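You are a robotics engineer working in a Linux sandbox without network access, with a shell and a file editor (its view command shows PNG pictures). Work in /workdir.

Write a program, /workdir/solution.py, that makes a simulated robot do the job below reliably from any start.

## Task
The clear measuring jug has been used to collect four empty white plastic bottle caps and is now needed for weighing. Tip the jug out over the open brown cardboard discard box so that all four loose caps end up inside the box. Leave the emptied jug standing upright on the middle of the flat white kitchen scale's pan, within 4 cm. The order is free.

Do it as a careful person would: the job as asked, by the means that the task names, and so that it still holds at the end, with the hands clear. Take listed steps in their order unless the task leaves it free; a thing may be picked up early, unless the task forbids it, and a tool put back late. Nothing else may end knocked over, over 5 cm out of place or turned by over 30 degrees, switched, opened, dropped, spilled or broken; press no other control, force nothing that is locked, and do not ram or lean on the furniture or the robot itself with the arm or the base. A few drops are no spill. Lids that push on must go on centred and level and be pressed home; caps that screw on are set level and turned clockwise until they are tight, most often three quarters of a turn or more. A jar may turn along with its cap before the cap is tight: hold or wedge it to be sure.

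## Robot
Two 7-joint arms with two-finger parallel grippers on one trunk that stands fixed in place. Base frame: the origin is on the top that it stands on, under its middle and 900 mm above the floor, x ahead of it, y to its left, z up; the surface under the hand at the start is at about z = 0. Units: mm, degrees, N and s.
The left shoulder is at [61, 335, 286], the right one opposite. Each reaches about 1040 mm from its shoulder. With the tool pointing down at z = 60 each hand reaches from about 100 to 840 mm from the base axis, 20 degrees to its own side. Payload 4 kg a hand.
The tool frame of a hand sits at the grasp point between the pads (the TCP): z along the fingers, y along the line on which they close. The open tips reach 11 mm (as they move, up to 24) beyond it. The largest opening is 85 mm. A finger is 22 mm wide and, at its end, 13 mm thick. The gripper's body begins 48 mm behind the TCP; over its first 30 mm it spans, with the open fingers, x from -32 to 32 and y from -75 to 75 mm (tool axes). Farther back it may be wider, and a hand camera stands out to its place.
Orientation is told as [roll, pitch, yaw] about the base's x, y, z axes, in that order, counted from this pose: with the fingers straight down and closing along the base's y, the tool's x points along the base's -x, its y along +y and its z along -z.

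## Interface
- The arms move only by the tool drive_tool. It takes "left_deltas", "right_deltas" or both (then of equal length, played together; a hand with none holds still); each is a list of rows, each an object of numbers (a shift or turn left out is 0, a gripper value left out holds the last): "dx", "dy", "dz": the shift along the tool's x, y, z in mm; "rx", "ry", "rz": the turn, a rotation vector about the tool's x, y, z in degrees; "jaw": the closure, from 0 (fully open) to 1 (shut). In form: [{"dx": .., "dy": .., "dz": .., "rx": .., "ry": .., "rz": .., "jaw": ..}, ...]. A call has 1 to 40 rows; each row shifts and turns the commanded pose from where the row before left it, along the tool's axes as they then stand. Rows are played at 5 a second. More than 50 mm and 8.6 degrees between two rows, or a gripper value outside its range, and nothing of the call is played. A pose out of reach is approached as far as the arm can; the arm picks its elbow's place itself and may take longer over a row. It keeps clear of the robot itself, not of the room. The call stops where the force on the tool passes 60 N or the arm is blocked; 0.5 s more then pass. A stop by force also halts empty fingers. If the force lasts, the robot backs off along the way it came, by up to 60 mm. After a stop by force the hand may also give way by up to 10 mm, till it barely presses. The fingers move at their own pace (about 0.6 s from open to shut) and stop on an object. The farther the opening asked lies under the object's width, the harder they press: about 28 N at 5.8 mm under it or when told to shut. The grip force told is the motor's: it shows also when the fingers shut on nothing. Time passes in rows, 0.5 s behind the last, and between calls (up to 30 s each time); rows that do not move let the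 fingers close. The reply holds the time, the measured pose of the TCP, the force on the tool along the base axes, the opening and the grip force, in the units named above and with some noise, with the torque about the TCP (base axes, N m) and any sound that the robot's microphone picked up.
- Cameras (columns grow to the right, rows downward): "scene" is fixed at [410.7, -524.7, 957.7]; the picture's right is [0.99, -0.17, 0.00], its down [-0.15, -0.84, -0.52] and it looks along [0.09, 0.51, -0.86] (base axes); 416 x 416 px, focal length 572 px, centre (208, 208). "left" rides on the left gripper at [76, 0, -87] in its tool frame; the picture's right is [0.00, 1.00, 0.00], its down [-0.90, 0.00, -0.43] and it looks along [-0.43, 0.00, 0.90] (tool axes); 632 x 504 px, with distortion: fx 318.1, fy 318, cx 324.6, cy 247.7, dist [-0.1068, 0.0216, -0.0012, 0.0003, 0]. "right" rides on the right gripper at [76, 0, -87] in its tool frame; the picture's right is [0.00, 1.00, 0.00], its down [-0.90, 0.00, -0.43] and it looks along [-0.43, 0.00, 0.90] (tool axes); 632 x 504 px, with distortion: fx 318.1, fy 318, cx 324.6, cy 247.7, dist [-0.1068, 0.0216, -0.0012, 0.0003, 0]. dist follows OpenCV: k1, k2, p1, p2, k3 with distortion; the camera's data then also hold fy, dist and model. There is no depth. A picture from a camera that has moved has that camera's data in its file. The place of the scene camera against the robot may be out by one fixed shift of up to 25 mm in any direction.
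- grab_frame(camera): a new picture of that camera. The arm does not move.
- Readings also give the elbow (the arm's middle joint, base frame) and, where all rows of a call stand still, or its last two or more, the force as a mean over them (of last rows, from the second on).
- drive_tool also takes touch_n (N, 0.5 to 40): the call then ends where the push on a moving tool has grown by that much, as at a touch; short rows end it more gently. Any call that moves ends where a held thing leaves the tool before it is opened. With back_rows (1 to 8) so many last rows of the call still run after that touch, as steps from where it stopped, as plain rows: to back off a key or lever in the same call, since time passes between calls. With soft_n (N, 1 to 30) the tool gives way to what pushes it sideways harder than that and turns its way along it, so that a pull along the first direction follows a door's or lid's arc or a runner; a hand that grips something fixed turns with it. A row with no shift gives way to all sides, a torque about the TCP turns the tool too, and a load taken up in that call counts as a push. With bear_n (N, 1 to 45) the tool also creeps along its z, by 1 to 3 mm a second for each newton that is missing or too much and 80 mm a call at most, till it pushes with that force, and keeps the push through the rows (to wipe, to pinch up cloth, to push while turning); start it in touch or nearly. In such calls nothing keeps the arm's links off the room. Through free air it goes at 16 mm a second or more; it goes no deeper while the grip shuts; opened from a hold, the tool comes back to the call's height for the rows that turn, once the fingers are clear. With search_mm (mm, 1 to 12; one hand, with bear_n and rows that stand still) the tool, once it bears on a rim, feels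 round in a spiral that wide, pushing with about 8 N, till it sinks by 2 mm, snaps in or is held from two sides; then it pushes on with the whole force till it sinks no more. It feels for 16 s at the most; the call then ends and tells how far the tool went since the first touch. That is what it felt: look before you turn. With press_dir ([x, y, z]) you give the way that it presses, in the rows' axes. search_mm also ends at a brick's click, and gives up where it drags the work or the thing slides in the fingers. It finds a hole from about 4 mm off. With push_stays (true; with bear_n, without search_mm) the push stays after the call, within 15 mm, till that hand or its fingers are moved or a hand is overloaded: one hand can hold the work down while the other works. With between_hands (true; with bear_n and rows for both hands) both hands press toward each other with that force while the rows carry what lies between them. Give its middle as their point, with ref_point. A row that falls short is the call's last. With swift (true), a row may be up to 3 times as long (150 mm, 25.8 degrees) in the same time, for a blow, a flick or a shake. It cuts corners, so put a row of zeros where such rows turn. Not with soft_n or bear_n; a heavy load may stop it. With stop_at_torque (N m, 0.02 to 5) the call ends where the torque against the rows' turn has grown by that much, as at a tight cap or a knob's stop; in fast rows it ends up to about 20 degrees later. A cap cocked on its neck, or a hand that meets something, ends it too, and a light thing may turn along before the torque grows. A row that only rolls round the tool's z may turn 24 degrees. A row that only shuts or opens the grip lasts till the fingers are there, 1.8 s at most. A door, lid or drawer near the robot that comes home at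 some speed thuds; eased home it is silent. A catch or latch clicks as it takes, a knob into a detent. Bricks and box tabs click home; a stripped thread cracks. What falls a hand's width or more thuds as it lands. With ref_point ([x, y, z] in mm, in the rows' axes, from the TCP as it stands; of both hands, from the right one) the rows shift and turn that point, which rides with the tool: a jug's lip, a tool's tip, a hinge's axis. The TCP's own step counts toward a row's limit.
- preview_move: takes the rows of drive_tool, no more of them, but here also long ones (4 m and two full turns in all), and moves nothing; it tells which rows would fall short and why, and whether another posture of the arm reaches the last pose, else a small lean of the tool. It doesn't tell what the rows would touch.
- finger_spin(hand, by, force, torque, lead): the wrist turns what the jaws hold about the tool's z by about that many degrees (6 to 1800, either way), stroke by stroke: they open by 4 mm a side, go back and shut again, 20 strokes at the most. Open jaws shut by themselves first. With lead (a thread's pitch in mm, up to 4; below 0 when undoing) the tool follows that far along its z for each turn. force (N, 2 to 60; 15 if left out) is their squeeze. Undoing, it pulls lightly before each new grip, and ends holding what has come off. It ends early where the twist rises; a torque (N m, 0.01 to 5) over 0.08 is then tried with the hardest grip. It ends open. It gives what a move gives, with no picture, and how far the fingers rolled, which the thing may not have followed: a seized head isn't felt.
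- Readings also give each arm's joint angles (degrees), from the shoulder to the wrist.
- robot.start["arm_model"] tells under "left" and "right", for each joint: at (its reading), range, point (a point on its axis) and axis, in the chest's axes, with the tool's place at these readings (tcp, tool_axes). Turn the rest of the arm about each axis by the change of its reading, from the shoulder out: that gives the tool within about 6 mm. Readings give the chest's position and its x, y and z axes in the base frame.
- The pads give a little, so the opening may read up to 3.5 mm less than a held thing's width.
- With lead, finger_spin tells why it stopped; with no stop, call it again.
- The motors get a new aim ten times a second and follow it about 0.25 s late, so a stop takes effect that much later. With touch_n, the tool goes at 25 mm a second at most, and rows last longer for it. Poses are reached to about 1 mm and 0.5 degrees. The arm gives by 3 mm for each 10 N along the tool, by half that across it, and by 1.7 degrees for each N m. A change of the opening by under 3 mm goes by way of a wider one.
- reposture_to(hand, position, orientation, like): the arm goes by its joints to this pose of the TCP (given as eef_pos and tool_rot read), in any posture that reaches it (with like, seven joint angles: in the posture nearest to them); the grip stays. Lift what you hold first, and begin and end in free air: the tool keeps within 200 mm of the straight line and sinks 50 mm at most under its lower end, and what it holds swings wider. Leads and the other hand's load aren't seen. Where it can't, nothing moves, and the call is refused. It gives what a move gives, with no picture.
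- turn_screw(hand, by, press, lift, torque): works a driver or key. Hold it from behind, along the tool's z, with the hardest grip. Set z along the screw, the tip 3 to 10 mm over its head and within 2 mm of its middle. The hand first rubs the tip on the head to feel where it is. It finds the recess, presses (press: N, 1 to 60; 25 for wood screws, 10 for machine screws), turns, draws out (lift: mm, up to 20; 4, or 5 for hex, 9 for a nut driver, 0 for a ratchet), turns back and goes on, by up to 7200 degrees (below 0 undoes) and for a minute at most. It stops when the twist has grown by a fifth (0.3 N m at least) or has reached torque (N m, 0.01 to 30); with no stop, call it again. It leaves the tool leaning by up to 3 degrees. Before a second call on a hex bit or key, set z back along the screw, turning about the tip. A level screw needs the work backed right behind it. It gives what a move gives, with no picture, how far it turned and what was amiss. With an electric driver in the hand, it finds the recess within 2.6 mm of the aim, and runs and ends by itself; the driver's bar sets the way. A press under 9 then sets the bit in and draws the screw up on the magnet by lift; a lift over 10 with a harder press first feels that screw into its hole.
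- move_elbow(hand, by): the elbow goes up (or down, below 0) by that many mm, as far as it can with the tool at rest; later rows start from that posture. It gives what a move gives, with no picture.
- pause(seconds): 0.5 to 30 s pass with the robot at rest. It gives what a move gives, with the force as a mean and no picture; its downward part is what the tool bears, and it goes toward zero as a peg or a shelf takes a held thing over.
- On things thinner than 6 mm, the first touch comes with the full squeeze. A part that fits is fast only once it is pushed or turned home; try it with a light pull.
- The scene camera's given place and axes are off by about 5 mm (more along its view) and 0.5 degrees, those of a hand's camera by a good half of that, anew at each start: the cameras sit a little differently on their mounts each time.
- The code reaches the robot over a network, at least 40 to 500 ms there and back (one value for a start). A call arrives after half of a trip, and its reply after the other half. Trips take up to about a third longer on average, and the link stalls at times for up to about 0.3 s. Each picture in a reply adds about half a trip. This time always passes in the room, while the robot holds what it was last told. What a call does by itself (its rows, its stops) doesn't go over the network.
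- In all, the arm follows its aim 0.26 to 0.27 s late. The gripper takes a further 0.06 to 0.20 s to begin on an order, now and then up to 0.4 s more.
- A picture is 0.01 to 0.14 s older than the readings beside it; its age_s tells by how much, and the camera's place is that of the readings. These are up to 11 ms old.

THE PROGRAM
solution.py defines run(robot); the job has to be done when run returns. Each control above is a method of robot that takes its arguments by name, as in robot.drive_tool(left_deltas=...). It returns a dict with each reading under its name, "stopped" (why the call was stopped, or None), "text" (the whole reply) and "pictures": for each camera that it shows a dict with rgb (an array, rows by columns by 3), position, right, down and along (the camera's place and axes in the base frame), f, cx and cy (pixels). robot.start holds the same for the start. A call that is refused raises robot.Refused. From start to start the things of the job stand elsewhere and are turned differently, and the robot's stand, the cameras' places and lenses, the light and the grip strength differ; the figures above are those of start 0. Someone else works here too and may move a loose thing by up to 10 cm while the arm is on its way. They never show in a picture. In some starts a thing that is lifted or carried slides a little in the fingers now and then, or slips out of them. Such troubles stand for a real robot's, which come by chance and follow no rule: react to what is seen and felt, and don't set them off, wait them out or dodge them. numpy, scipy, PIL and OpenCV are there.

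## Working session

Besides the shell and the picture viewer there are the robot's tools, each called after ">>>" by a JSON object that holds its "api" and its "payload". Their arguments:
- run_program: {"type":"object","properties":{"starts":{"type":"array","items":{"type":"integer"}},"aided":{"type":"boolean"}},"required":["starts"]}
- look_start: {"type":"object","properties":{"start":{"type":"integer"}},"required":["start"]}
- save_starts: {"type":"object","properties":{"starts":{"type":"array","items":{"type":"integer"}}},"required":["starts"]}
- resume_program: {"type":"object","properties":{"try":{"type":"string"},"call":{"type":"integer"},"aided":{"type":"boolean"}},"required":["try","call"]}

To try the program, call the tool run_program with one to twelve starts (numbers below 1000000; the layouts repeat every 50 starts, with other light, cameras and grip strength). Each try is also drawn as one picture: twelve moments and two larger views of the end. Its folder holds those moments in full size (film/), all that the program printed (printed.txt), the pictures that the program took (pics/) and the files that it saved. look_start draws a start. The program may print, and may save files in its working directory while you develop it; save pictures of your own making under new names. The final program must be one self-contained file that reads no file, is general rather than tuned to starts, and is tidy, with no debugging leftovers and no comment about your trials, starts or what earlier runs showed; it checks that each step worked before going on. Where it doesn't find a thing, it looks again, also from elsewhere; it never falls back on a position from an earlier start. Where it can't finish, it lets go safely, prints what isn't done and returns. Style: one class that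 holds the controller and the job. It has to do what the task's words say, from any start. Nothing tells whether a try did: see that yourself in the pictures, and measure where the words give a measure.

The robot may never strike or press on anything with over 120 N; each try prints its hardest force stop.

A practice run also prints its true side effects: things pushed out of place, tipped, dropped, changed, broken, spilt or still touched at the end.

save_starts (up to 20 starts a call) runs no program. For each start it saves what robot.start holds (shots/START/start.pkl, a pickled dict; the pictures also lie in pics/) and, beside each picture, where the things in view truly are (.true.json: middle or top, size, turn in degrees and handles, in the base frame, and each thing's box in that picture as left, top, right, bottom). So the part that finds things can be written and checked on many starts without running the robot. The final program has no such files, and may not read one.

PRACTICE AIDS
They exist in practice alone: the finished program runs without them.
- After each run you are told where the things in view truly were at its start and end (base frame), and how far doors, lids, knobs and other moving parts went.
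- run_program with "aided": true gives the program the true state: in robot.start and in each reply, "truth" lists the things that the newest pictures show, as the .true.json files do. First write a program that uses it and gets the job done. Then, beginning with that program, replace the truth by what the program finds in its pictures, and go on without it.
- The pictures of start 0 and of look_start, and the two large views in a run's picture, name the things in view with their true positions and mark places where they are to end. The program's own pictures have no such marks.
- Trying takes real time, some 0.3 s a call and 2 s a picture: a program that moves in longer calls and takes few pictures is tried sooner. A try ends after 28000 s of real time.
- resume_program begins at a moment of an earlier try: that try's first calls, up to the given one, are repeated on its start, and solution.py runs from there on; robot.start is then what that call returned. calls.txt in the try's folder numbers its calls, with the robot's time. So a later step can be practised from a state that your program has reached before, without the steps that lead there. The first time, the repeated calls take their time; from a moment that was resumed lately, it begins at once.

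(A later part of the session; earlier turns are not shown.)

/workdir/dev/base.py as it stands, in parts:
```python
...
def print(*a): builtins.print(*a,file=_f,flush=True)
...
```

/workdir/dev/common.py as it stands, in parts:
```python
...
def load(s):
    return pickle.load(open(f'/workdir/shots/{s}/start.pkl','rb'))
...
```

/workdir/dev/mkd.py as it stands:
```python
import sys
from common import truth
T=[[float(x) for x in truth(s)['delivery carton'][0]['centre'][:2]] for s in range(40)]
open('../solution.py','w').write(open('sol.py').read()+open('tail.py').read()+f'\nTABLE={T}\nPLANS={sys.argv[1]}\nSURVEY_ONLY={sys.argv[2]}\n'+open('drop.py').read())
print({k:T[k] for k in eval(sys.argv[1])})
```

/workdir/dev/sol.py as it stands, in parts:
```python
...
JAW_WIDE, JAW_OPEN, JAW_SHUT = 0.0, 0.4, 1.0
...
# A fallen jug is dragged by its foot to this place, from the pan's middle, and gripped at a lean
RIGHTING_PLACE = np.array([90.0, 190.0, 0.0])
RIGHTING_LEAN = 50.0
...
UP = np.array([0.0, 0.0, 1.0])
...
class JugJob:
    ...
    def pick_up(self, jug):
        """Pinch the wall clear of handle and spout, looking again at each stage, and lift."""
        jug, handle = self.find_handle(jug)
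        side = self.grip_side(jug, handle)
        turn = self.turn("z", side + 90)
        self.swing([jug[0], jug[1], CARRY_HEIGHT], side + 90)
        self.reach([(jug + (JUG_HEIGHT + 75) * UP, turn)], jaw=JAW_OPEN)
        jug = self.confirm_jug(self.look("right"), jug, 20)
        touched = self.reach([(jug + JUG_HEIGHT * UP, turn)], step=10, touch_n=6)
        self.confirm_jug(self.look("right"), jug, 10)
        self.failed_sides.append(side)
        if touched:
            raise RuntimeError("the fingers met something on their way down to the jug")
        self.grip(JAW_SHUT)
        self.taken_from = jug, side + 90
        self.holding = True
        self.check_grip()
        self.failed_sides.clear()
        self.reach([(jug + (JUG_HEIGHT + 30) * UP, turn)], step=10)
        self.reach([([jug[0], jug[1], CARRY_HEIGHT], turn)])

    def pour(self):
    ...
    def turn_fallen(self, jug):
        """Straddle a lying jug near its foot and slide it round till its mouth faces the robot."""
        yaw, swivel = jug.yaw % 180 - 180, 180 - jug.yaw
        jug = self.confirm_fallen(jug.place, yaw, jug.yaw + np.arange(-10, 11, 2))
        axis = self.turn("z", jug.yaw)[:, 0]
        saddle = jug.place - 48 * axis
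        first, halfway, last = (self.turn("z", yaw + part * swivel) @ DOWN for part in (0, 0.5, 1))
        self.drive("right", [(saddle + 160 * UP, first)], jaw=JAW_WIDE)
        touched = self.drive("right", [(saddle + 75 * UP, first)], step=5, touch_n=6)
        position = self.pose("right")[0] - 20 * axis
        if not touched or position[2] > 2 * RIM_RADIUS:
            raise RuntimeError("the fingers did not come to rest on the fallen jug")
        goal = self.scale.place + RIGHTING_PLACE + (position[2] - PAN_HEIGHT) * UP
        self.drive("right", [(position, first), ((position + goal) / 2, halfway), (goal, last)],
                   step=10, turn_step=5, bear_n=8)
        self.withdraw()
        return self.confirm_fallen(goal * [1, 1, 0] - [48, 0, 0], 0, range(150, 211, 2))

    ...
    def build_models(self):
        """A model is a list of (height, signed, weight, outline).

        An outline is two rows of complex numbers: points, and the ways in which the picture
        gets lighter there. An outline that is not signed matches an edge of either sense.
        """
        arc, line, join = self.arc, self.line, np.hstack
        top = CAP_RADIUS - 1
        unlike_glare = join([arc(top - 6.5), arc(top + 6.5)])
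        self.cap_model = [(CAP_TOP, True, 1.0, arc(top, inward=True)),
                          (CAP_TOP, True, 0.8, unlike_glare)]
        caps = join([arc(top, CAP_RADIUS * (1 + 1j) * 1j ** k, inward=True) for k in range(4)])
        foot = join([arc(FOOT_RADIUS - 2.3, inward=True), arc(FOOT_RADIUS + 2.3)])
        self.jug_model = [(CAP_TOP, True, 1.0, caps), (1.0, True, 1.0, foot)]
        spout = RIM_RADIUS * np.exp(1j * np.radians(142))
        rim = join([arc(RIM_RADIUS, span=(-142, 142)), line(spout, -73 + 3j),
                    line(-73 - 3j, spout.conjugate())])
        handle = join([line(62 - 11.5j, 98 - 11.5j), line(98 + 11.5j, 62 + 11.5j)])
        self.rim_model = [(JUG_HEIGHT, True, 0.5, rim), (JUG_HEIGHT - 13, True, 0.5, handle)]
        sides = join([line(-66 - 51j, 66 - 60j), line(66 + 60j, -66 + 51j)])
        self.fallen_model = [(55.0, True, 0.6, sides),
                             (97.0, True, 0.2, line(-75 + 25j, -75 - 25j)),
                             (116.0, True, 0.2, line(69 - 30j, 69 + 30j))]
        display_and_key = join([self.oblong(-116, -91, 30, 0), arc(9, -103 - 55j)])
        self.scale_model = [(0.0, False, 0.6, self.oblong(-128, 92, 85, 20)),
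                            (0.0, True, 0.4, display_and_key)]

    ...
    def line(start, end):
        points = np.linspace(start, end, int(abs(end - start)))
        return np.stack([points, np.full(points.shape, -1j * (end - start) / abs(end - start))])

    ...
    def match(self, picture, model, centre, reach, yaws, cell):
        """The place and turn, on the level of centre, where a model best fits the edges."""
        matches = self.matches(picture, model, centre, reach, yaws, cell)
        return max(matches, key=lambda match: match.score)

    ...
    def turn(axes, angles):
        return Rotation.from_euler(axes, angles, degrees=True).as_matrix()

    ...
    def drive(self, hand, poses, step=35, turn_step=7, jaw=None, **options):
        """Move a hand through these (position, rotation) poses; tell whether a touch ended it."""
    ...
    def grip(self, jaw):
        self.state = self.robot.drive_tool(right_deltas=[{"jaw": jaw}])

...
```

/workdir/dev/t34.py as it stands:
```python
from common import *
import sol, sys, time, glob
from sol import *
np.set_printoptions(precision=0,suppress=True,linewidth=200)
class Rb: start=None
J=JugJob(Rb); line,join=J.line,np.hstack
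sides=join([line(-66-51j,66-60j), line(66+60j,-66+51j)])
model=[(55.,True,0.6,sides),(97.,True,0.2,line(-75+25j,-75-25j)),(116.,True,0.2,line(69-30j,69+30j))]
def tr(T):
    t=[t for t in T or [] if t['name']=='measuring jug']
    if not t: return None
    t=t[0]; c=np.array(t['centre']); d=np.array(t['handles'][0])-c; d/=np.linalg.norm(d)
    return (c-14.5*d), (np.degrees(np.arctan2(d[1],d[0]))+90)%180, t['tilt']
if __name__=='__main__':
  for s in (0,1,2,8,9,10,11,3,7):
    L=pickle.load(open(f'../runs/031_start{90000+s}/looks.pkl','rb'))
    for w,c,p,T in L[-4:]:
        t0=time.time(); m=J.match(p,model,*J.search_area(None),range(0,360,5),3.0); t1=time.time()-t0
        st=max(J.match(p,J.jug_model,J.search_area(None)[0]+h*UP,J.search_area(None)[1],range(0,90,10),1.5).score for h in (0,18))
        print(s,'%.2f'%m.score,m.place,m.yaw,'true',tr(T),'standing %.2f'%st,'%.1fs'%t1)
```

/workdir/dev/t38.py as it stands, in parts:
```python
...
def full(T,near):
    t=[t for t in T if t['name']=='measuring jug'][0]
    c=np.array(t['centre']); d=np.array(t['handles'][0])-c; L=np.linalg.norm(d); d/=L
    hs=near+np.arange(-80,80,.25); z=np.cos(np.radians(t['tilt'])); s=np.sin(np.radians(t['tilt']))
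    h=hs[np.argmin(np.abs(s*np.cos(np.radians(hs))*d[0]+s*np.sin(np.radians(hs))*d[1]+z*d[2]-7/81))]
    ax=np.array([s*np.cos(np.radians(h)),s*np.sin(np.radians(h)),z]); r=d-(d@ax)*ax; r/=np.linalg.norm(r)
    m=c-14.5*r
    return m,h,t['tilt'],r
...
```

View /workdir/dev/z.png

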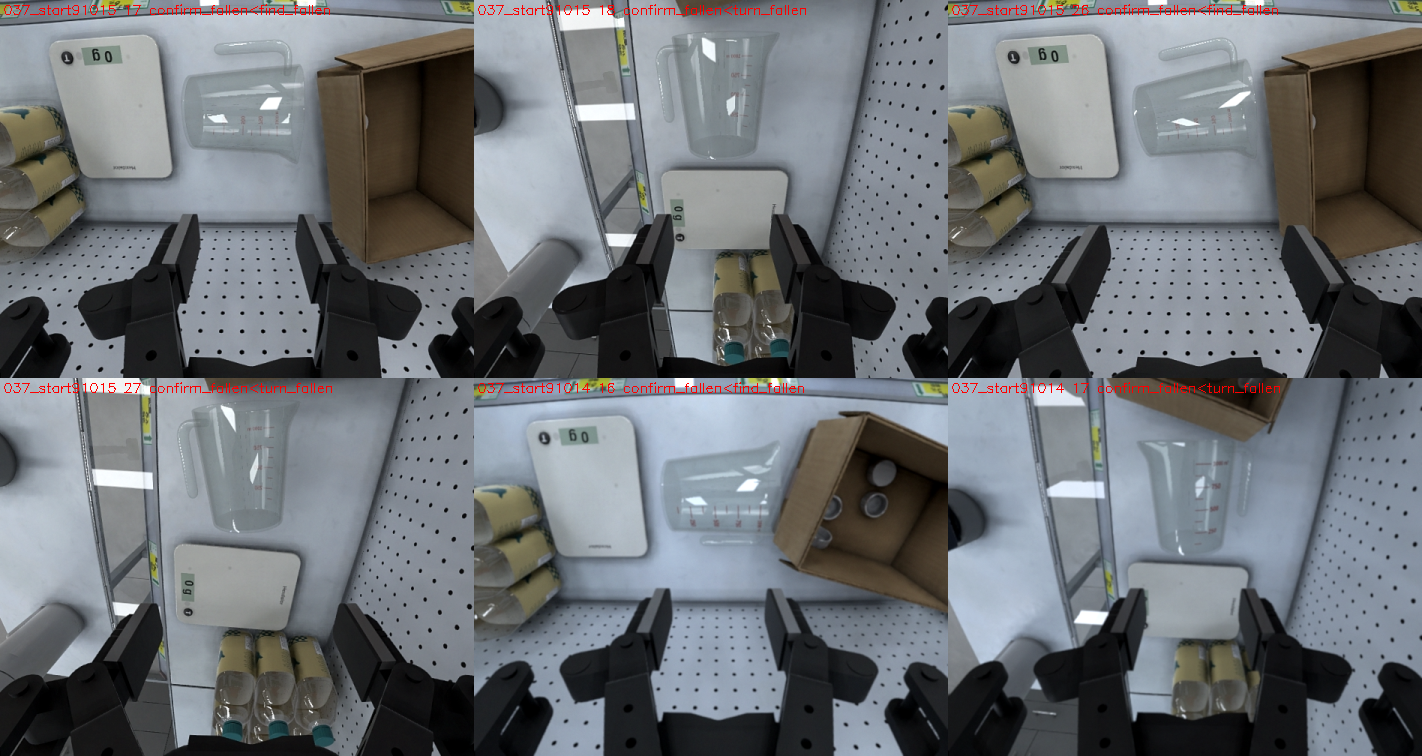

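```bash
cd /workdir/dev; head -c 600 ../runs/037_start91013/trace.txt | head -3; grep -c . ../runs/037_start91013/trace.txt; grep -n "fallen\|stand_up" ../runs/037_start91013/trace.txt | cut -c1-140; sed -n 1,12p ../runs/037_start91013/trace.txt | cut -c1-100; cat > t39.py <<'EOF'
from t38 import *
def fullh(T,m):
    return full(T,m)
C=[]
for d in sorted(glob.glob('../runs/03[67]_*')):
    L=pickle.load(open(d+'/looks.pkl','rb')); k=0
    for w,c,p,T in L:
        if w.startswith('confirm_fallen') and T and any(t['name']=='measuring jug' and t['tilt']>80 for t in T):
            k+=1
            if '036' in d and k>2: continue
            t=[t for t in T if t['name']=='measuring jug'][0]; dd=np.array(t['handles'][0])-t['centre']
            near=90 if abs(dd[0])>abs(dd[1]) else 180
            if d.endswith('037_start91016') and k<3: near=20
            mid,h,_,_=full(T,near); C.append((d[-14:],p,mid,h))
def ring(x,r,zc,angles,sign):
    out=[]
    for a0,a1 in angles:
        y0,y1=r*np.sin(np.radians([a0,a1])); z=zc+r*np.cos(np.radians((a0+a1)/2)) if a0 else zc+0.98*r
        out.append((z,join([line(x+1j*y1*sign,x+1j*y0*sign),line(x-1j*y0*sign,x-1j*y1*sign)])))
    return out
def variant(rf,rm,xf,xm,ws,wf,wm,ext):
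    sides=join([line(-ext-1j*rf,ext-1j*rm),line(ext+1j*rm,-ext+1j*rf)])
    m=[(55.,True,ws,sides)]
    F=ring(xf,rf,50,[(0,22),(22,42),(42,60)],1)
    m+=[(z,True,wf/3,o) for z,o in F]
    m+=[(116.,True,wm,line(xm-30j,xm+30j))]
    return m
V={'now':J.fallen_model,
 'a':variant(50,60,-75,69,.6,.25,.15,68),
 'b':variant(49,60,-74,69,.5,.3,.2,68),
 'c':variant(49,60,-73,69,.6,.2,.2,70),
 'd':variant(49,60,-73,69,.7,.15,.15,70),
 'e':[(55.,True,.7,J.fallen_model[0][3]),(116.,True,.3,line(69-30j,69+30j))],
}
if __name__=='__main__':
  for n,p,mid,h in C:
    row=[]
    for k,M in V.items():
        m=J.match(p,M,mid*[1,1,0]+[4,-5,0],(45,45),h+np.arange(-13,14,3),1.5)
        e=(m.place-mid)@J.turn('z',h)
        row.append('%s %.2f %4.0f %3.0f'%(k,m.score,e[0],e[1]))
    print(n,'%5.0f'%h,' | '.join(row))
EOF
python t39.py
```

```text
rep:watch<find_box l t 7.3 [356, 376, 577] Fz 0.7 w 85.5 0.0 q [-22, -7, 6, 66, -20, 108, 18] el 702
 look 0 left ([472.0, -51.0, 73.0], [[547.0, -20.0, 80.0]], 0)
    see_box Box(place=array([363.8, 218.5,   0. ]), size=array([260.7, 174. ]), yaw=12.215718269348145)
139
74:rep:find_fallen<work r t 97.4 [420, -30, 429] Fz 0.4 w 50.9 0.1 q [37, 23, -4, 56, 2, 102, 139] el 671
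76:    see_fallen [487.5  53.4   0. ]
77:play<confirm_fallen r t 99.2 [513, 54, 312] Fz 1.4 w 50.9 0.1 q [39, 42, -2, 44, 2, 94, 139] el 598
79:    fallen_model 0.57 [513.   66.9   0. ] 36.0
80:play<confirm_fallen r t 104.8 [492, 53, 309] Fz 0.2 w 50.9 0.1 q [52, 39, 25, 51, -16, 92, 3] el 609
82:    fallen_model 0.53 [496.5  57.9   0. ] 38.0
83:play<turn_fallen r t 106.7 [458, 27, 159] Fz -0.1 w 85.3 0.0 q [56, 39, 24, 81, -17, 63, 8] el 610
84:play<turn_fallen r t 110.5 [458, 29, 92] Fz 0.4 w 85.3 0.9 q [56, 44, 24, 85, -20, 55, 10] el 582 stopped in row 16 (right hand): the for
85:play<turn_fallen r t 117.5 [494, -61, 90] Fz 6.7 w 85.7 1.4 q [20, 42, -20, 90, 17, 50, 135] el 601
87:play<confirm_fallen r t 120.4 [470, -64, 309] Fz 0.7 w 84.9 0.0 q [18, 27, -25, 73, 11, 82, 138] el 659
89:    fallen_model 0.54 [ 442.  -106.5    0. ] 174.0
90:rep:stand_up<work r t 130.0 [353, -97, 308] Fz 0.8 w 84.9 0.0 q [78, 3, 1, 127, 60, 61, -29] el 706
91:play<stand_up r t 139.3 [406, -104, 112] Fz 0.5 w 84.9 0.1 q [70, 36, 5, 139, 104, 46, -85] el 625
93:play<stand_up r t 145.5 [406, -102, 171] Fz -0.8 w 5.2 19.8 q [14, 25, -28, 105, 16, 52, 35] el 667
94:play<stand_up r t 148.4 [406, -103, 130] Fz -0.4 w 5.2 19.6 q [16, 28, -26, 109, 20, 44, 32] el 659 stopped in row 12 (right hand): the f
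96:play<stand_up r t 151.6 [402, -102, 352] Fz 0.1 w 50.8 0.0 q [12, 14, -31, 84, 9, 82, 42] el 695
97:rep:stand_up<work r t 157.3 [420, -31, 430] Fz 0.5 w 50.8 0.1 q [37, 22, -4, 56, 2, 102, 139] el 675
rep:watch<find_box l t 7.3 [356, 376, 577] Fz 0.7 w 85.5 0.0 q [-22, -7, 6, 66, -20, 108, 18] el 702
 look 0 left ([472.0, -51.0, 73.0], [[547.0, -20.0, 80.0]], 0)
    see_box Box(place=array([363.8, 218.5,   0. ]), size=array([260.7, 174. ]), yaw=12.2157182693481
rep:find_jug<find_jug r t 9.9 [420, -29, 430] Fz 0.1 w 85.0 0.1 q [37, 23, -5, 55, 2, 102, 139] el 6
 look 1 right ([472.0, -51.0, 73.0], [[547.0, -20.0, 80.0]], 0)
    scale_model 0.75 [ 406. -253.   18.] 0.0
    jug_model 1.06 [461.5 -58.    0. ] 20.0
    jug_model 0.82 [457. -58.  18.] 20.0
play<find_handle r t 15.7 [437, -135, 400] Fz -0.2 w 85.0 0.0 q [36, 15, 13, 72, -4, 93, 66] el 689
 look 2 right ([472.0, -51.0, 73.0], [[547.0, -20.0, 80.0]], 0)
    jug_model 1.05 [457. -61.   0.] 20.0
    jug_model 0.75 [457. -61.  18.] 20.0
036_start91012    81 now 0.58    6  -5 | a 0.61    6  -5 | b 0.52   -1  -6 | c 0.54   -3  -4 | d 0.62   -3  -4 | e 0.63    9  -6
036_start91012   179 now 0.85   -2  -1 | a 0.83   -2  -1 | b 0.82   -2  -1 | c 0.83   -4  -1 | d 0.85   -4  -1 | e 0.88   -4  -1
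036_start91013    89 now 0.69   -0  -4 | a 0.69   -0  -4 | b 0.69   -0  -4 | c 0.71   -0  -4 | d 0.75   -0  -4 | e 0.67  -15  -4
036_start91013   182 now 0.80   -2   1 | a 0.78   -2   1 | b 0.79   -2   1 | c 0.84   -4   1 | d 0.87   -4   1 | e 0.89   -5   1
036_start91014   177 now 0.56    0   2 | a 0.54    0   2 | b 0.60    0   1 | c 0.60    0   1 | d 0.56    0   1 | e 0.58   -1   2
036_start91014   177 now 0.78    4  -1 | a 0.78    4  -1 | b 0.78    4  -1 | c 0.79    4  -1 | d 0.81    4  -1 | e 0.81    4  -1
036_start91015    91 now 0.71  -27   1 | a 0.66    1   0 | b 0.63   -0   1 | c 0.63   -0   1 | d 0.69   -2   1 | e 0.62  -26   1
036_start91015   181 now 0.83    0  -3 | a 0.82    2  -3 | b 0.81    2  -3 | c 0.82    0  -3 | d 0.84    0  -3 | e 0.87    0  -3
036_start91016    83 now 0.78    6  -3 | a 0.79    6  -3 | b 0.75    6  -3 | c 0.74    4  -4 | d 0.78    4  -4 | e 0.76   -8  -3
036_start91016   184 now 0.81   -3  -2 | a 0.81   -3  -2 | b 0.81   -3  -2 | c 0.83   -3  -2 | d 0.85   -3  -2 | e 0.85   -9  -3
036_start91017    76 now 0.70  -14  -1 | a 0.61  -16  -2 | b 0.56  -16  -0 | c 0.63  -16  -0 | d 0.69  -16  -0 | e 0.80    2  -2
036_start91017   179 now 0.85   -1  -1 | a 0.82    1  -1 | b 0.83   -1  -1 | c 0.86   -1  -1 | d 0.88   -1  -1 | e 0.91   -1  -1
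037_start91013   212 now 0.42  -16   4 | a 0.39   -7   5 | b 0.36   -2   5 | c 0.41   -2   5 | d 0.41   -2   5 | e 0.57   -1   6
037_start91013   212 now 0.34   -2   4 | a 0.27    4  39 | b 0.28   -7  39 | c 0.29   -3   3 | d 0.30   -3   3 | e 0.46   -7   2
037_start91013   177 now 0.72   -3   0 | a 0.70   -3   0 | b 0.72   -3   0 | c 0.77   -4   0 | d 0.79   -4   0 | e 0.81   -6   2
037_start91014    93 now 0.67    6   0 | a 0.71    6   0 | b 0.63    5  -1 | c 0.61    4  -1 | d 0.67    4  -1 | e 0.64   10   0
037_start91014    93 now 0.67  -11  -0 | a 0.64  -19  -2 | b 0.64  -19  -0 | c 0.67  -20  -0 | d 0.70  -20  -0 | e 0.60   -7  -1
037_start91014   179 now 0.80    1  -1 | a 0.78    1  -1 | b 0.78    1  -1 | c 0.81   -1  -1 | d 0.84   -1  -1 | e 0.84   -1  -1
037_start91015    91 now 0.74  -18   1 | a 0.74  -23   1 | b 0.69  -24   1 | c 0.68  -24   1 | d 0.72  -24   1 | e 0.69   -8   1
037_start91015    91 now 0.79  -17  -4 | a 0.78  -17  -4 | b 0.70  -17  -5 | c 0.72  -19  -5 | d 0.76  -19  -5 | e 0.73  -17  -4
037_start91015    98 now 0.68   14   3 | a 0.60    3   3 | b 0.52   12   3 | c 0.59   12   3 | d 0.63   12   3 | e 0.84   14   3
037_start91015    98 now 0.61  -28   1 | a 0.62    1   0 | b 0.56    1   0 | c 0.59   -0   1 | d 0.66   -0   1 | e 0.65  -13   1
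037_start91015    98 now 0.63  -21  -3 | a 0.66    7  -3 | b 0.59    5  -3 | c 0.59  -27  -3 | d 0.65    5  -3 | e 0.68   -7  -3
037_start91015   181 now 0.84    3  -3 | a 0.82    3  -3 | b 0.80    3  -3 | c 0.81    3  -3 | d 0.81    3  -3 | e 0.88    3  -3
037_start91016    24 now 0.70    7   1 | a 0.75    5   2 | b 0.71    5   1 | c 0.73    5   1 | d 0.78    5   1 | e 0.69    5   2
037_start91016    24 now 0.80    0  -2 | a 0.80    0  -2 | b 0.75   -0  -4 | c 0.75   -0  -4 | d 0.78   -0  -4 | e 0.83    0  -2
037_start91016   181 now 0.87   -3  -4 | a 0.85   -3  -4 | b 0.84   -4  -4 | c 0.85   -4  -2 | d 0.86   -4  -2 | e 0.90   -4  -4
037_start91017    76 now 0.67   -0  -1 | a 0.69    1  -1 | b 0.64   -0  -1 | c 0.69  -16  -0 | d 0.73  -16  -0 | e 0.78   -0  -1
037_start91017    76 now 0.82    1   1 | a 0.75    1   1 | b 0.74    1   1 | c 0.76    1   1 | d 0.78    1   1 | e 0.80    1   1
037_start91017   176 now 0.87    1  -1 | a 0.85    1  -1 | b 0.86   -1  -1 | c 0.88   -1  -1 | d 0.89   -1  -1 | e 0.93   -1  -1
```

```bash
cd /workdir/dev; sed -n 22,56p ../runs/037_start91013/trace.txt | grep -v "_model" | cut -c1-330; echo; sed -n 36,47p ../runs/036_start91013/trace.txt | grep -v "_model" | cut -c1-200; sed -n 24,36p ../runs/037_start91013/calls.txt
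```

```text
play<pick_up r t 27.0 [475, -114, 114] Fz 0.6 w 51.2 0.1 q [14, 35, -16, 98, 8, 47, 162] el 629
 look 5 right ([472.0, -51.0, 73.0], [[547.0, -20.0, 80.0]], 0)
grip r t 28.7 [475, -114, 114] Fz 0.2 w 4.5 25.1 q [14, 35, -16, 98, 8, 47, 162] el 629
play<pick_up r t 30.1 [476, -114, 146] Fz -2.1 w 4.5 24.9 q [13, 32, -17, 96, 7, 52, 163] el 643
play<pick_up r t 31.7 [476, -115, 306] Fz -2.0 w 4.5 25.1 q [11, 23, -21, 79, 4, 78, 164] el 673
play<pour r t 38.6 [403, 17, 303] Fz -1.4 w 4.5 25.5 q [50, 27, 6, 72, 0, 84, -50] el 656
rep:pour<work r t 39.9 [403, 17, 303] Fz -2.0 w 4.5 25.6 q [58, 28, 19, 72, -6, 84, -46] el 656
play<pour r t 42.7 [404, 4, 381] Fz -2.7 w 4.0 25.4 q [20, 12, 15, 121, -85, 72, 40] el 695
 look 6 left ([392.0, 29.0, 315.0], [[312.0, 26.0, 306.0]], 74)
    see_box Box(place=array([363.7, 218.7,   0. ]), size=array([261.4, 174.3]), yaw=12.26477336883545)
 look 7 left ([392.0, 29.0, 315.0], [[312.0, 26.0, 306.0]], 74)
play<pour r t 45.4 [369, 313, 383] Fz -0.9 w 4.3 25.2 q [51, 27, 0, 97, -108, 34, 33] el 661
 look 8 left ([356.0, 339.0, 317.0], [[276.0, 336.0, 309.0]], 75)
    box_moved False
play<pour r t 47.0 [370, 279, 353] Fz -1.1 w 4.3 24.6 q [52, 36, 8, 112, -136, 66, 65] el 627
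play<pour r t 50.7 [365, 217, 315] Fz -1.6 w 4.3 24.6 q [40, 62, -6, 114, -136, 111, 92] el 483 heard: thud, thud, thud
play<shake r t 53.3 [364, 219, 313] Fz -1.7 w 3.5 23.8 q [30, 65, -20, 113, -130, 102, 100] el 466
play<withdraw r t 56.9 [402, -2, 388] Fz -1.0 w 3.5 23.8 q [5, 14, 0, 123, -88, 73, 46] el 693
play<withdraw r t 60.1 [406, 16, 305] Fz 0.5 w 0.0 22.6 q [47, 27, 1, 71, 2, 84, -52] el 660 heard: thud
grip r t 62.8 [406, 15, 305] Fz 1.2 w 50.9 0.1 q [47, 27, 1, 71, 2, 84, -52] el 660
play<withdraw r t 63.6 [406, 15, 305] Fz -0.3 w 50.9 0.1 q [47, 27, 1, 71, 2, 84, -52] el 660
 look 9 left ([487.0, 65.0, 65.0], [[455.0, 111.0, 123.0]], 86)
    see_box Box(place=array([363.6, 219.7,   0. ]), size=array([260.4, 174.7]), yaw=11.9761323928833)
rep:find_jug<find_jug r t 74.2 [420, -30, 430] Fz 0.0 w 50.9 0.0 q [38, 23, -3, 56, 1, 102, 140] el 676
 look 10 right ([487.0, 65.0, 65.0], [[455.0, 111.0, 123.0]], 86)
rep:find_jug<find_jug r t 78.3 [400, 70, 400] Fz 1.0 w 50.9 0.1 q [47, 31, -5, 47, 3, 102, 129] el 647
 look 11 right ([487.0, 65.0, 65.0], [[455.0, 111.0, 123.0]], 86)

 look 7 left ([392.0, 29.0, 316.0], [[311.0, 26.0, 308.0]], 74)
play<pour r t 45.5 [372, 312, 384] Fz -0.5 w 4.2 25.1 q [51, 27, 0, 97, -108, 34, 34] el 658
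 look 8 left ([360.0, 339.0, 317.0], [[279.0, 336.0, 309.0]], 75)
    box_moved False
play<pour r t 46.9 [370, 280, 352] Fz -2.6 w 4.0 25.0 q [50, 36, 5, 112, -136, 65, 67] el 626
play<pour r t 50.7 [365, 218, 316] Fz -2.3 w 4.2 25.0 q [39, 63, -8, 114, -136, 110, 92] el 482 heard: thud, thud, thud, thud
play<shake r t 53.3 [365, 218, 313] Fz -1.9 w 4.2 25.5 q [31, 65, -18, 113, -130, 104, 99] el 469
play<withdraw r t 56.8 [402, -2, 387] Fz -1.1 w 3.3 23.6 q [7, 14, 2, 123, -88, 74, 46] el 693
play<withdraw r t 59.8 [407, 17, 304] Fz -1.6 w 3.6 23.5 q [48, 27, 4, 71, 1, 84, -50] el 655
DROP
play<check_pour r t 63.4 [408, -129, 307] Fz -0.8 w 0.0 22.6 q [37, 15, 6, 89, 2, 79, -36] el 692
grip r t 66.3 [408, -129, 307] Fz -0.6 w 51.1 0.0 q [37, 15, 6, 89, 2, 79, -36] el 692
24 47.0 s drive_tool
25 50.7 s drive_tool
26 53.3 s drive_tool
27 56.9 s drive_tool
28 60.1 s drive_tool
29 61.6 s pause
30 62.8 s drive_tool
31 63.6 s drive_tool
32 63.7 s grab_frame
33 74.2 s reposture_to
34 74.2 s grab_frame
35 78.3 s reposture_to
36 78.3 s grab_frame
```

View /workdir/runs/037_start91013/film.png

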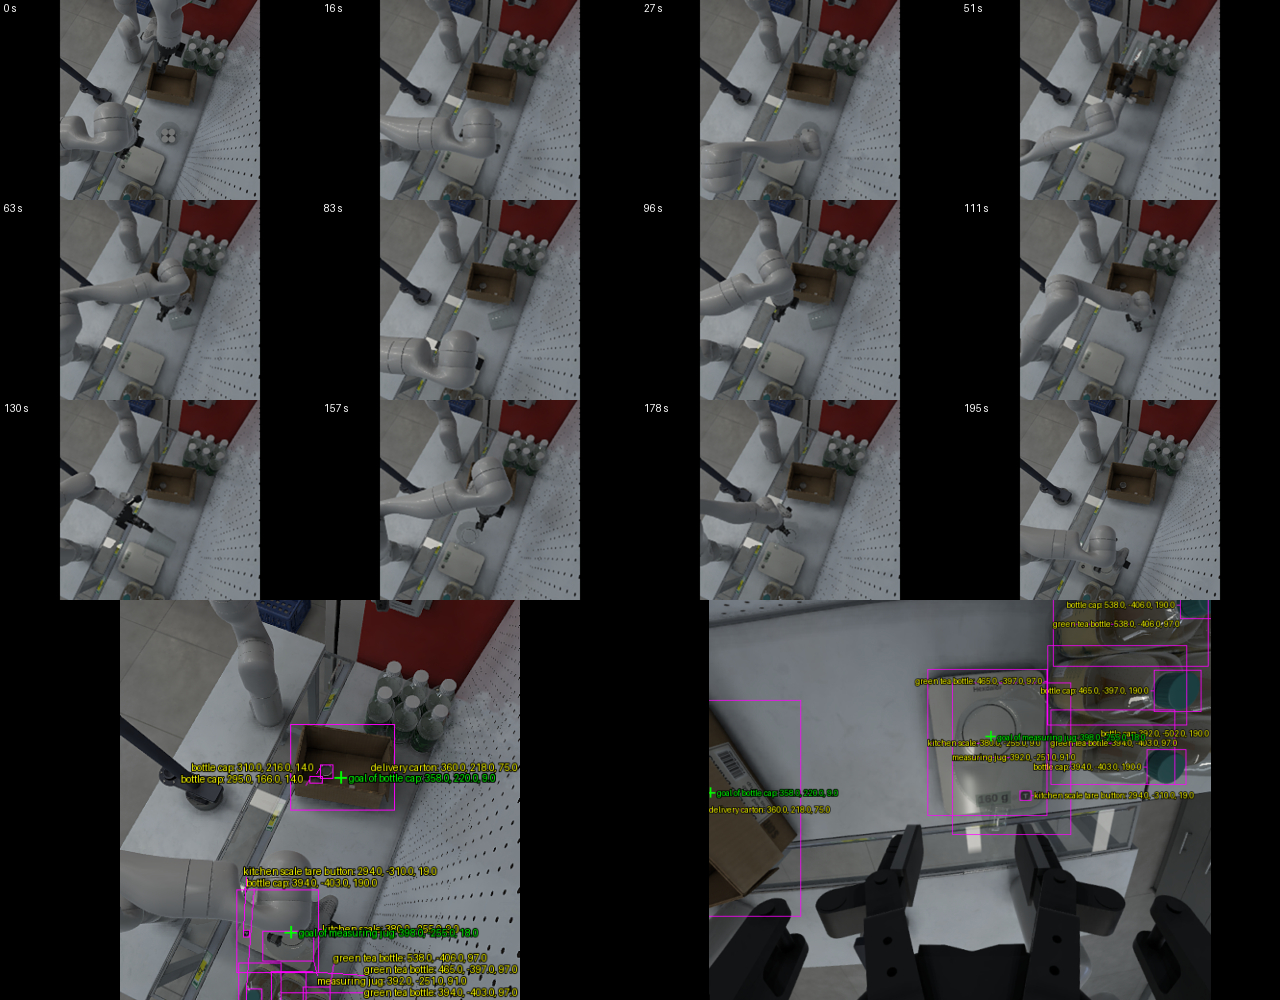

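```bash
cd /workdir/dev; for d in 91016 91017 91014; do echo == $d; grep -n "heard" ../runs/037_start$d/trace.txt | cut -c1-60,100-330; tail -22 ../runs/037_start$d/trace.txt | grep -v "_model" | cut -c1-170; done
```

```text
== 91016
41:play<pour r t 54.3 [474, 245, 313] Fz -1.1 w 5.0 33.0 q [eard: thud, thud, thud
play<pick_up r t 197.7 [416, 15, 114] Fz -0.5 w 51.4 0.1 q [57, 37, 16, 94, -8, 50, 16] el 624
 look 25 right ([454.0, -24.0, 73.0], [[410.0, -90.0, 80.0]], 0)
grip r t 199.6 [416, 15, 114] Fz -0.6 w 4.7 32.5 q [57, 37, 16, 94, -8, 50, 16] el 624
play<pick_up r t 201.1 [418, 14, 145] Fz -0.7 w 4.7 32.5 q [57, 34, 17, 92, -7, 55, 16] el 634
play<pick_up r t 202.8 [416, 17, 306] Fz -1.5 w 4.7 32.8 q [58, 26, 19, 74, -4, 80, 15] el 663
play<put_on_scale r t 206.1 [504, -107, 304] Fz -2.3 w 4.7 32.6 q [47, 30, 33, 71, -12, 85, -22] el 649
play<find_scale r t 207.0 [503, -107, 303] Fz -2.4 w 4.7 32.7 q [47, 30, 33, 71, -12, 85, -22] el 651
 look 26 right ([484.0, -160.0, 262.0], [[405.0, -147.0, 270.0]], 0)
play<put_on_scale r t 208.5 [497, -150, 306] Fz -0.3 w 4.7 33.0 q [46, 26, 35, 77, -11, 83, -18] el 663
play<put_on_scale r t 210.2 [496, -153, 172] Fz -0.4 w 4.7 32.6 q [45, 33, 33, 92, -15, 62, -14] el 638
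 look 27 right ([477.0, -205.0, 132.0], [[398.0, -192.0, 139.0]], 0)
play<set_down r t 213.9 [500, -151, 131] Fz 0.6 w 4.7 32.5 q [44, 37, 31, 94, -17, 56, -13] el 622 stopped in row 13 (right hand): the force on the tool changed by as muc
grip r t 215.2 [500, -151, 131] Fz 0.4 w 51.8 0.1 q [44, 37, 31, 94, -17, 56, -13] el 622
play<withdraw r t 216.8 [500, -153, 307] Fz -0.5 w 51.8 0.0 q [44, 26, 33, 76, -10, 83, -17] el 661
 look 28 right ([480.0, -204.0, 91.0], [[401.0, -191.0, 98.0]], 0)
== 91017
41:play<pour r t 51.1 [448, 206, 314] Fz -2.4 w 5.0 22.9 q [heard: thud, thud, thud, thud
play<pick_up r t 182.1 [424, -118, 114] Fz -0.5 w 51.3 0.0 q [17, 30, -14, 108, 5, 42, 162] el 651
 look 25 right ([400.0, -76.0, 73.0], [[348.0, -137.0, 80.0]], 0)
grip r t 183.8 [424, -118, 115] Fz -0.5 w 3.2 21.4 q [18, 30, -14, 108, 5, 42, 162] el 653
play<pick_up r t 185.3 [422, -118, 145] Fz -1.8 w 3.2 20.6 q [16, 26, -15, 107, 4, 46, 162] el 663
play<pick_up r t 187.1 [424, -120, 304] Fz -1.3 w 3.2 20.7 q [13, 16, -18, 89, 1, 75, 164] el 689
play<put_on_scale r t 194.4 [454, -156, 304] Fz -2.2 w 3.2 20.5 q [13, 20, -18, 84, 9, 79, -37] el 684
play<find_scale r t 195.2 [454, -157, 304] Fz -1.5 w 3.2 20.8 q [13, 20, -18, 84, 10, 79, -38] el 683
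 look 26 right ([462.0, -205.0, 261.0], [[532.0, -166.0, 269.0]], 0)
play<put_on_scale r t 196.6 [452, -198, 306] Fz -1.3 w 3.2 21.4 q [8, 18, -17, 87, 9, 79, -32] el 686
play<put_on_scale r t 198.1 [453, -198, 173] Fz -1.2 w 3.2 20.4 q [8, 26, -18, 102, 13, 56, -37] el 670
 look 27 right ([461.0, -246.0, 131.0], [[531.0, -207.0, 138.0]], 0)
play<set_down r t 201.4 [452, -198, 133] Fz -0.3 w 3.2 21.4 q [10, 29, -16, 106, 15, 50, -39] el 655 stopped in row 12 (right hand): the force on the tool changed by as m
grip r t 202.6 [452, -199, 133] Fz -0.3 w 51.1 0.0 q [10, 29, -16, 106, 15, 49, -39] el 655
play<withdraw r t 204.5 [451, -199, 307] Fz 0.9 w 51.1 0.1 q [8, 17, -18, 87, 9, 78, -32] el 691
 look 28 right ([460.0, -247.0, 91.0], [[530.0, -208.0, 98.0]], 0)
== 91014
41:play<pour r t 52.1 [443, 282, 313] Fz -2.5 w 3.4 39.9 q [ard: thud, thud, thud, thud
play<pick_up r t 179.6 [346, 6, 115] Fz 0.2 w 51.2 0.1 q [51, 29, 2, 108, 1, 39, 74] el 654
 look 23 right ([385.0, 48.0, 73.0], [[339.0, 114.0, 80.0]], 0)
grip r t 181.5 [346, 6, 115] Fz 0.6 w 5.3 41.6 q [51, 29, 2, 108, 1, 39, 74] el 653
play<pick_up r t 183.0 [347, 6, 145] Fz -1.1 w 5.3 41.8 q [50, 26, 1, 106, 0, 44, 75] el 661
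play<pick_up r t 184.6 [343, 5, 308] Fz -1.8 w 5.3 41.6 q [52, 16, 2, 88, 1, 72, 74] el 691
play<put_on_scale r t 190.3 [455, -58, 303] Fz -1.7 w 5.3 42.0 q [52, 26, 25, 75, -8, 83, -32] el 662
play<find_scale r t 191.2 [455, -57, 303] Fz -1.6 w 5.3 41.9 q [52, 26, 25, 75, -8, 83, -32] el 662
 look 24 right ([465.0, -113.0, 260.0], [[545.0, -116.0, 268.0]], 0)
play<put_on_scale r t 192.6 [452, -102, 304] Fz -1.8 w 4.7 41.4 q [50, 23, 27, 80, -7, 82, -28] el 671
play<put_on_scale r t 194.1 [452, -98, 173] Fz -1.5 w 4.7 41.3 q [50, 30, 26, 94, -10, 60, -27] el 646
 look 25 right ([461.0, -154.0, 130.0], [[541.0, -153.0, 133.0]], 3)
play<set_down r t 197.6 [454, -99, 136] Fz -1.6 w 4.7 41.2 q [48, 34, 24, 97, -12, 55, -26] el 635 stopped in row 12 (right hand): the force on the tool changed by as muc
grip r t 198.8 [455, -99, 136] Fz 0.3 w 51.4 0.1 q [48, 34, 24, 97, -12, 55, -25] el 634
play<withdraw r t 200.5 [455, -100, 305] Fz 0.2 w 51.4 0.0 q [49, 23, 26, 79, -6, 81, -29] el 670
 look 26 right ([457.0, -153.0, 91.0], [[538.0, -153.0, 98.0]], 0)
```

```bash
cd /workdir/dev
sed -i "s/if d.endswith('037_start91016') and k<3: near=20/if d.endswith(('037_start91016','037_start91013')) and k<3: near=25/" t39.py
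cat > t40.py <<'EOF'
from t39 import *
sides=J.fallen_model[0][3]
def mouth(w):
    return [(z,True,w/3,o) for z,o in ring(69,60,59,[(0,18),(18,36),(36,52)],-1)]
W={'now':V['now'],'d':V['d'],'e':V['e'],
   'f':[(55.,True,.7,sides),(97.,True,.1,line(-73+25j,-73-25j)),(116.,True,.2,line(69-30j,69+30j))],
   'g':[(55.,True,.7,sides)]+mouth(.3),
   'h':[(55.,True,.65,sides),(97.,True,.1,line(-73+25j,-73-25j))]+mouth(.25)}
E={k:[] for k in W}
for n,p,mid,h in C:
    row=[]
    for k,M in W.items():
        m=J.match(p,M,mid*[1,1,0]+[4,-5,0],(45,45),h+np.arange(-13,14,3),1.5)
        f=J.match(p,M,mid*[1,1,0]+[4,-5,0],(45,45),h+180+np.arange(-13,14,3),1.5)
        e=(m.place-mid)@J.turn('z',h); E[k].append((m.score,m.score-f.score,e[0]))
        row.append('%s %.2f %+.2f %3.0f'%(k,m.score,m.score-f.score,e[0]))
    print(n[1:3],n[-2:],'%4.0f'%h,' | '.join(row))
for k,v in E.items():
    v=np.array(v); print(k,'min score %.2f min margin %.2f err %.0f..%.0f rms %.1f'%(v[:,0].min(),v[:,1].min(),v[:,2].min(),v[:,2].max(),np.sqrt((v[:,2]**2).mean())))
EOF
python t40.py
```

```text
36 12   81 now 0.58 +0.14   6 | d 0.62 +0.22  -3 | e 0.63 +0.06   9 | f 0.62 +0.14   9 | g 0.57 +0.06  11 | h 0.55 +0.13  -3
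36 12  179 now 0.85 +0.28  -2 | d 0.85 +0.26  -4 | e 0.88 +0.20  -4 | f 0.87 +0.27  -4 | g 0.89 +0.25  -2 | h 0.87 +0.30  -2
36 13   89 now 0.69 +0.21  -0 | d 0.75 +0.33  -0 | e 0.67 +0.08 -15 | f 0.72 +0.24  -2 | g 0.65 +0.12 -14 | h 0.65 +0.19  -2
36 13  182 now 0.80 +0.22  -2 | d 0.87 +0.33  -4 | e 0.89 +0.20  -5 | f 0.87 +0.27  -4 | g 0.89 +0.23  -4 | h 0.87 +0.25  -4
36 14  177 now 0.56 +0.12   0 | d 0.56 +0.16   0 | e 0.58 +0.15  -1 | f 0.54 +0.13  -1 | g 0.57 +0.18   0 | h 0.56 +0.16   0
36 14  177 now 0.78 +0.26   4 | d 0.81 +0.29   4 | e 0.81 +0.20   4 | f 0.79 +0.25   4 | g 0.82 +0.25   4 | h 0.80 +0.27   4
36 15   91 now 0.71 +0.23 -27 | d 0.69 +0.25  -2 | e 0.62 +0.04 -26 | f 0.69 +0.19  -2 | g 0.63 +0.12  -8 | h 0.64 +0.22 -27
36 15  181 now 0.83 +0.28   0 | d 0.84 +0.28   0 | e 0.87 +0.27   0 | f 0.87 +0.29   2 | g 0.88 +0.33   3 | h 0.87 +0.33   3
36 16   83 now 0.78 +0.31   6 | d 0.78 +0.32   4 | e 0.76 +0.15  -8 | f 0.78 +0.26   6 | g 0.75 +0.23  -8 | h 0.70 +0.22   6
36 16  184 now 0.81 +0.25  -3 | d 0.85 +0.31  -3 | e 0.85 +0.21  -9 | f 0.85 +0.28  -3 | g 0.86 +0.25  -3 | h 0.85 +0.26  -3
36 17   76 now 0.70 +0.09 -14 | d 0.69 +0.12 -16 | e 0.80 +0.11   2 | f 0.75 +0.13 -16 | g 0.78 +0.22   2 | h 0.71 +0.19 -14
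36 17  179 now 0.85 +0.26  -1 | d 0.88 +0.35  -1 | e 0.91 +0.20  -1 | f 0.89 +0.27  -1 | g 0.92 +0.34  -1 | h 0.89 +0.37  -1
37 13   38 now 0.58 +0.16  22 | d 0.65 +0.20   3 | e 0.62 +0.03  22 | f 0.60 +0.11  22 | g 0.53 -0.00  11 | h 0.54 +0.09   1
37 13   38 now 0.54 +0.18   3 | d 0.58 +0.24   0 | e 0.51 +0.01   3 | f 0.51 +0.09   3 | g 0.46 +0.02   4 | h 0.46 +0.08  -3
37 13  177 now 0.72 +0.19  -3 | d 0.79 +0.26  -4 | e 0.81 +0.13  -6 | f 0.80 +0.21  -4 | g 0.83 +0.18  -4 | h 0.81 +0.23  -4
37 14   93 now 0.67 +0.16   6 | d 0.67 +0.27   4 | e 0.64 +0.02  10 | f 0.65 +0.16   6 | g 0.60 +0.07   7 | h 0.60 +0.16   6
37 14   93 now 0.67 +0.17 -11 | d 0.70 +0.24 -20 | e 0.60 -0.06  -7 | f 0.65 +0.09 -14 | g 0.63 +0.09  -7 | h 0.62 +0.13 -17
37 14  179 now 0.80 +0.28   1 | d 0.84 +0.28  -1 | e 0.84 +0.19  -1 | f 0.83 +0.27  -1 | g 0.86 +0.28   1 | h 0.84 +0.30   1
37 15   91 now 0.74 +0.27 -18 | d 0.72 +0.27 -24 | e 0.69 +0.09  -8 | f 0.72 +0.21 -20 | g 0.70 +0.21  -8 | h 0.69 +0.27 -20
37 15   91 now 0.79 +0.35 -17 | d 0.76 +0.32 -19 | e 0.73 +0.16 -17 | f 0.79 +0.31 -17 | g 0.69 +0.22  -7 | h 0.71 +0.29 -17
37 15   98 now 0.68 +0.21  14 | d 0.63 +0.24  12 | e 0.84 +0.26  14 | f 0.76 +0.28  14 | g 0.66 +0.13  14 | h 0.61 +0.17  14
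37 15   98 now 0.61 +0.09 -28 | d 0.66 +0.16  -0 | e 0.65 +0.02 -13 | f 0.66 +0.11  -0 | g 0.65 +0.13 -13 | h 0.63 +0.15  -0
37 15   98 now 0.63 +0.11 -21 | d 0.65 +0.14   5 | e 0.68 +0.07  -7 | f 0.63 +0.09  -3 | g 0.67 +0.19  -8 | h 0.63 +0.17  -1
37 15  181 now 0.84 +0.29   3 | d 0.81 +0.26   3 | e 0.88 +0.25   3 | f 0.87 +0.28   3 | g 0.87 +0.28   3 | h 0.85 +0.29   3
37 16   24 now 0.70 +0.28   7 | d 0.78 +0.40   5 | e 0.69 +0.21   5 | f 0.75 +0.32   5 | g 0.72 +0.27   5 | h 0.73 +0.33   5
37 16   24 now 0.80 +0.31   0 | d 0.78 +0.32  -0 | e 0.83 +0.35   0 | f 0.80 +0.32   0 | g 0.85 +0.39   0 | h 0.81 +0.36   0
37 16  181 now 0.87 +0.29  -3 | d 0.86 +0.28  -4 | e 0.90 +0.24  -4 | f 0.89 +0.29  -4 | g 0.91 +0.30  -3 | h 0.89 +0.32  -3
37 17   76 now 0.67 +0.05  -0 | d 0.73 +0.12 -16 | e 0.78 +0.08  -0 | f 0.72 +0.07  -0 | g 0.76 +0.12   1 | h 0.68 +0.09  -0
37 17   76 now 0.82 +0.26   1 | d 0.78 +0.23   1 | e 0.80 +0.13   1 | f 0.82 +0.22   1 | g 0.82 +0.22   1 | h 0.83 +0.27   1
37 17  176 now 0.87 +0.29   1 | d 0.89 +0.30  -1 | e 0.93 +0.21  -1 | f 0.91 +0.28  -1 | g 0.93 +0.23  -1 | h 0.91 +0.27  -1
now min score 0.54 min margin 0.05 err -28..22 rms 11.2
d min score 0.56 min margin 0.12 err -24..12 rms 8.6
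e min score 0.51 min margin -0.06 err -26..22 rms 9.5
f min score 0.51 min margin 0.07 err -20..22 rms 8.4
g min score 0.46 min margin -0.00 err -14..14 rms 6.6
h min score 0.46 min margin 0.08 err -27..14 rms 8.8
```

```bash
cd /workdir/dev; python - <<'EOF'
s=open('sol.py').read()
old=s[s.index('        sides = join([line(-66'):s.index('        display_and_key')]
new='''        sides = join([line(-70 - 49j, 70 - 60j), line(70 + 60j, -70 + 49j)])
        mouth = line(69 - 30j, 69 + 30j)
        self.fallen_model = [(55.0, True, 0.7, sides), (116.0, True, 0.15, mouth)]
        for height, inner, outer in ((98.0, 0j, 18j), (92.0, 18j, 33j), (81.0, 33j, 42j)):
            foot_end = join([line(-73 + outer, -73 + inner), line(-73 - inner, -73 - outer)])
            self.fallen_model.append((height, True, 0.05, foot_end))
'''
s=s.replace(old,new)
s=s.replace('saddle = jug.place - 48 * axis','saddle = jug.place - 32 * axis')
s=s.replace('self.drive("right", [(saddle + 160 * UP, first)], jaw=JAW_WIDE)','self.drive("right", [(saddle + 165 * UP, first)], jaw=JAW_WIDE)')
s=s.replace('goal * [1, 1, 0] - [48, 0, 0]','goal * [1, 1, 0] - [32, 0, 0]')
s=s.replace('RIGHTING_PLACE = np.array([90.0, 190.0, 0.0])','RIGHTING_PLACE = np.array([75.0, 190.0, 0.0])')
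s=s.replace('''            self.grip(JAW_SHUT)
            way_up = [(pinch - 40 * axis + 62 * UP, leaning), (pinch + 62 * UP, upright)]
            self.drive("right", way_up, step=8)
            self.drive("right", [(pinch - 12 * UP, upright)], step=4, touch_n=3)
        finally:
''','''            self.grip(JAW_SHUT)
            self.holding = True
            way_up = [(pinch - 40 * axis + 62 * UP, leaning), (pinch + 62 * UP, upright)]
            self.drive("right", way_up, step=8)
            self.drive("right", [(pinch - 12 * UP, upright)], step=4, touch_n=3)
        finally:
            self.holding = False
''')
open('sol.py','w').write(s)
EOF
python mkd.py "{20:('check_pour',1,.3),21:('check_pour',1,.7),22:('withdraw',2,.95),23:('put_on_scale',2,.5),24:('check_pour',1,.05),25:('put_on_scale',3,.5),26:('withdraw',2,.7),27:('check_pour',1,.5)}" False
```

```text
{20: [474.0, 200.0], 21: [483.0, 256.0], 22: [392.0, 224.0], 23: [484.0, 241.0], 24: [466.0, 178.0], 25: [443.0, 288.0], 26: [437.0, 224.0], 27: [462.0, 198.0]}
```

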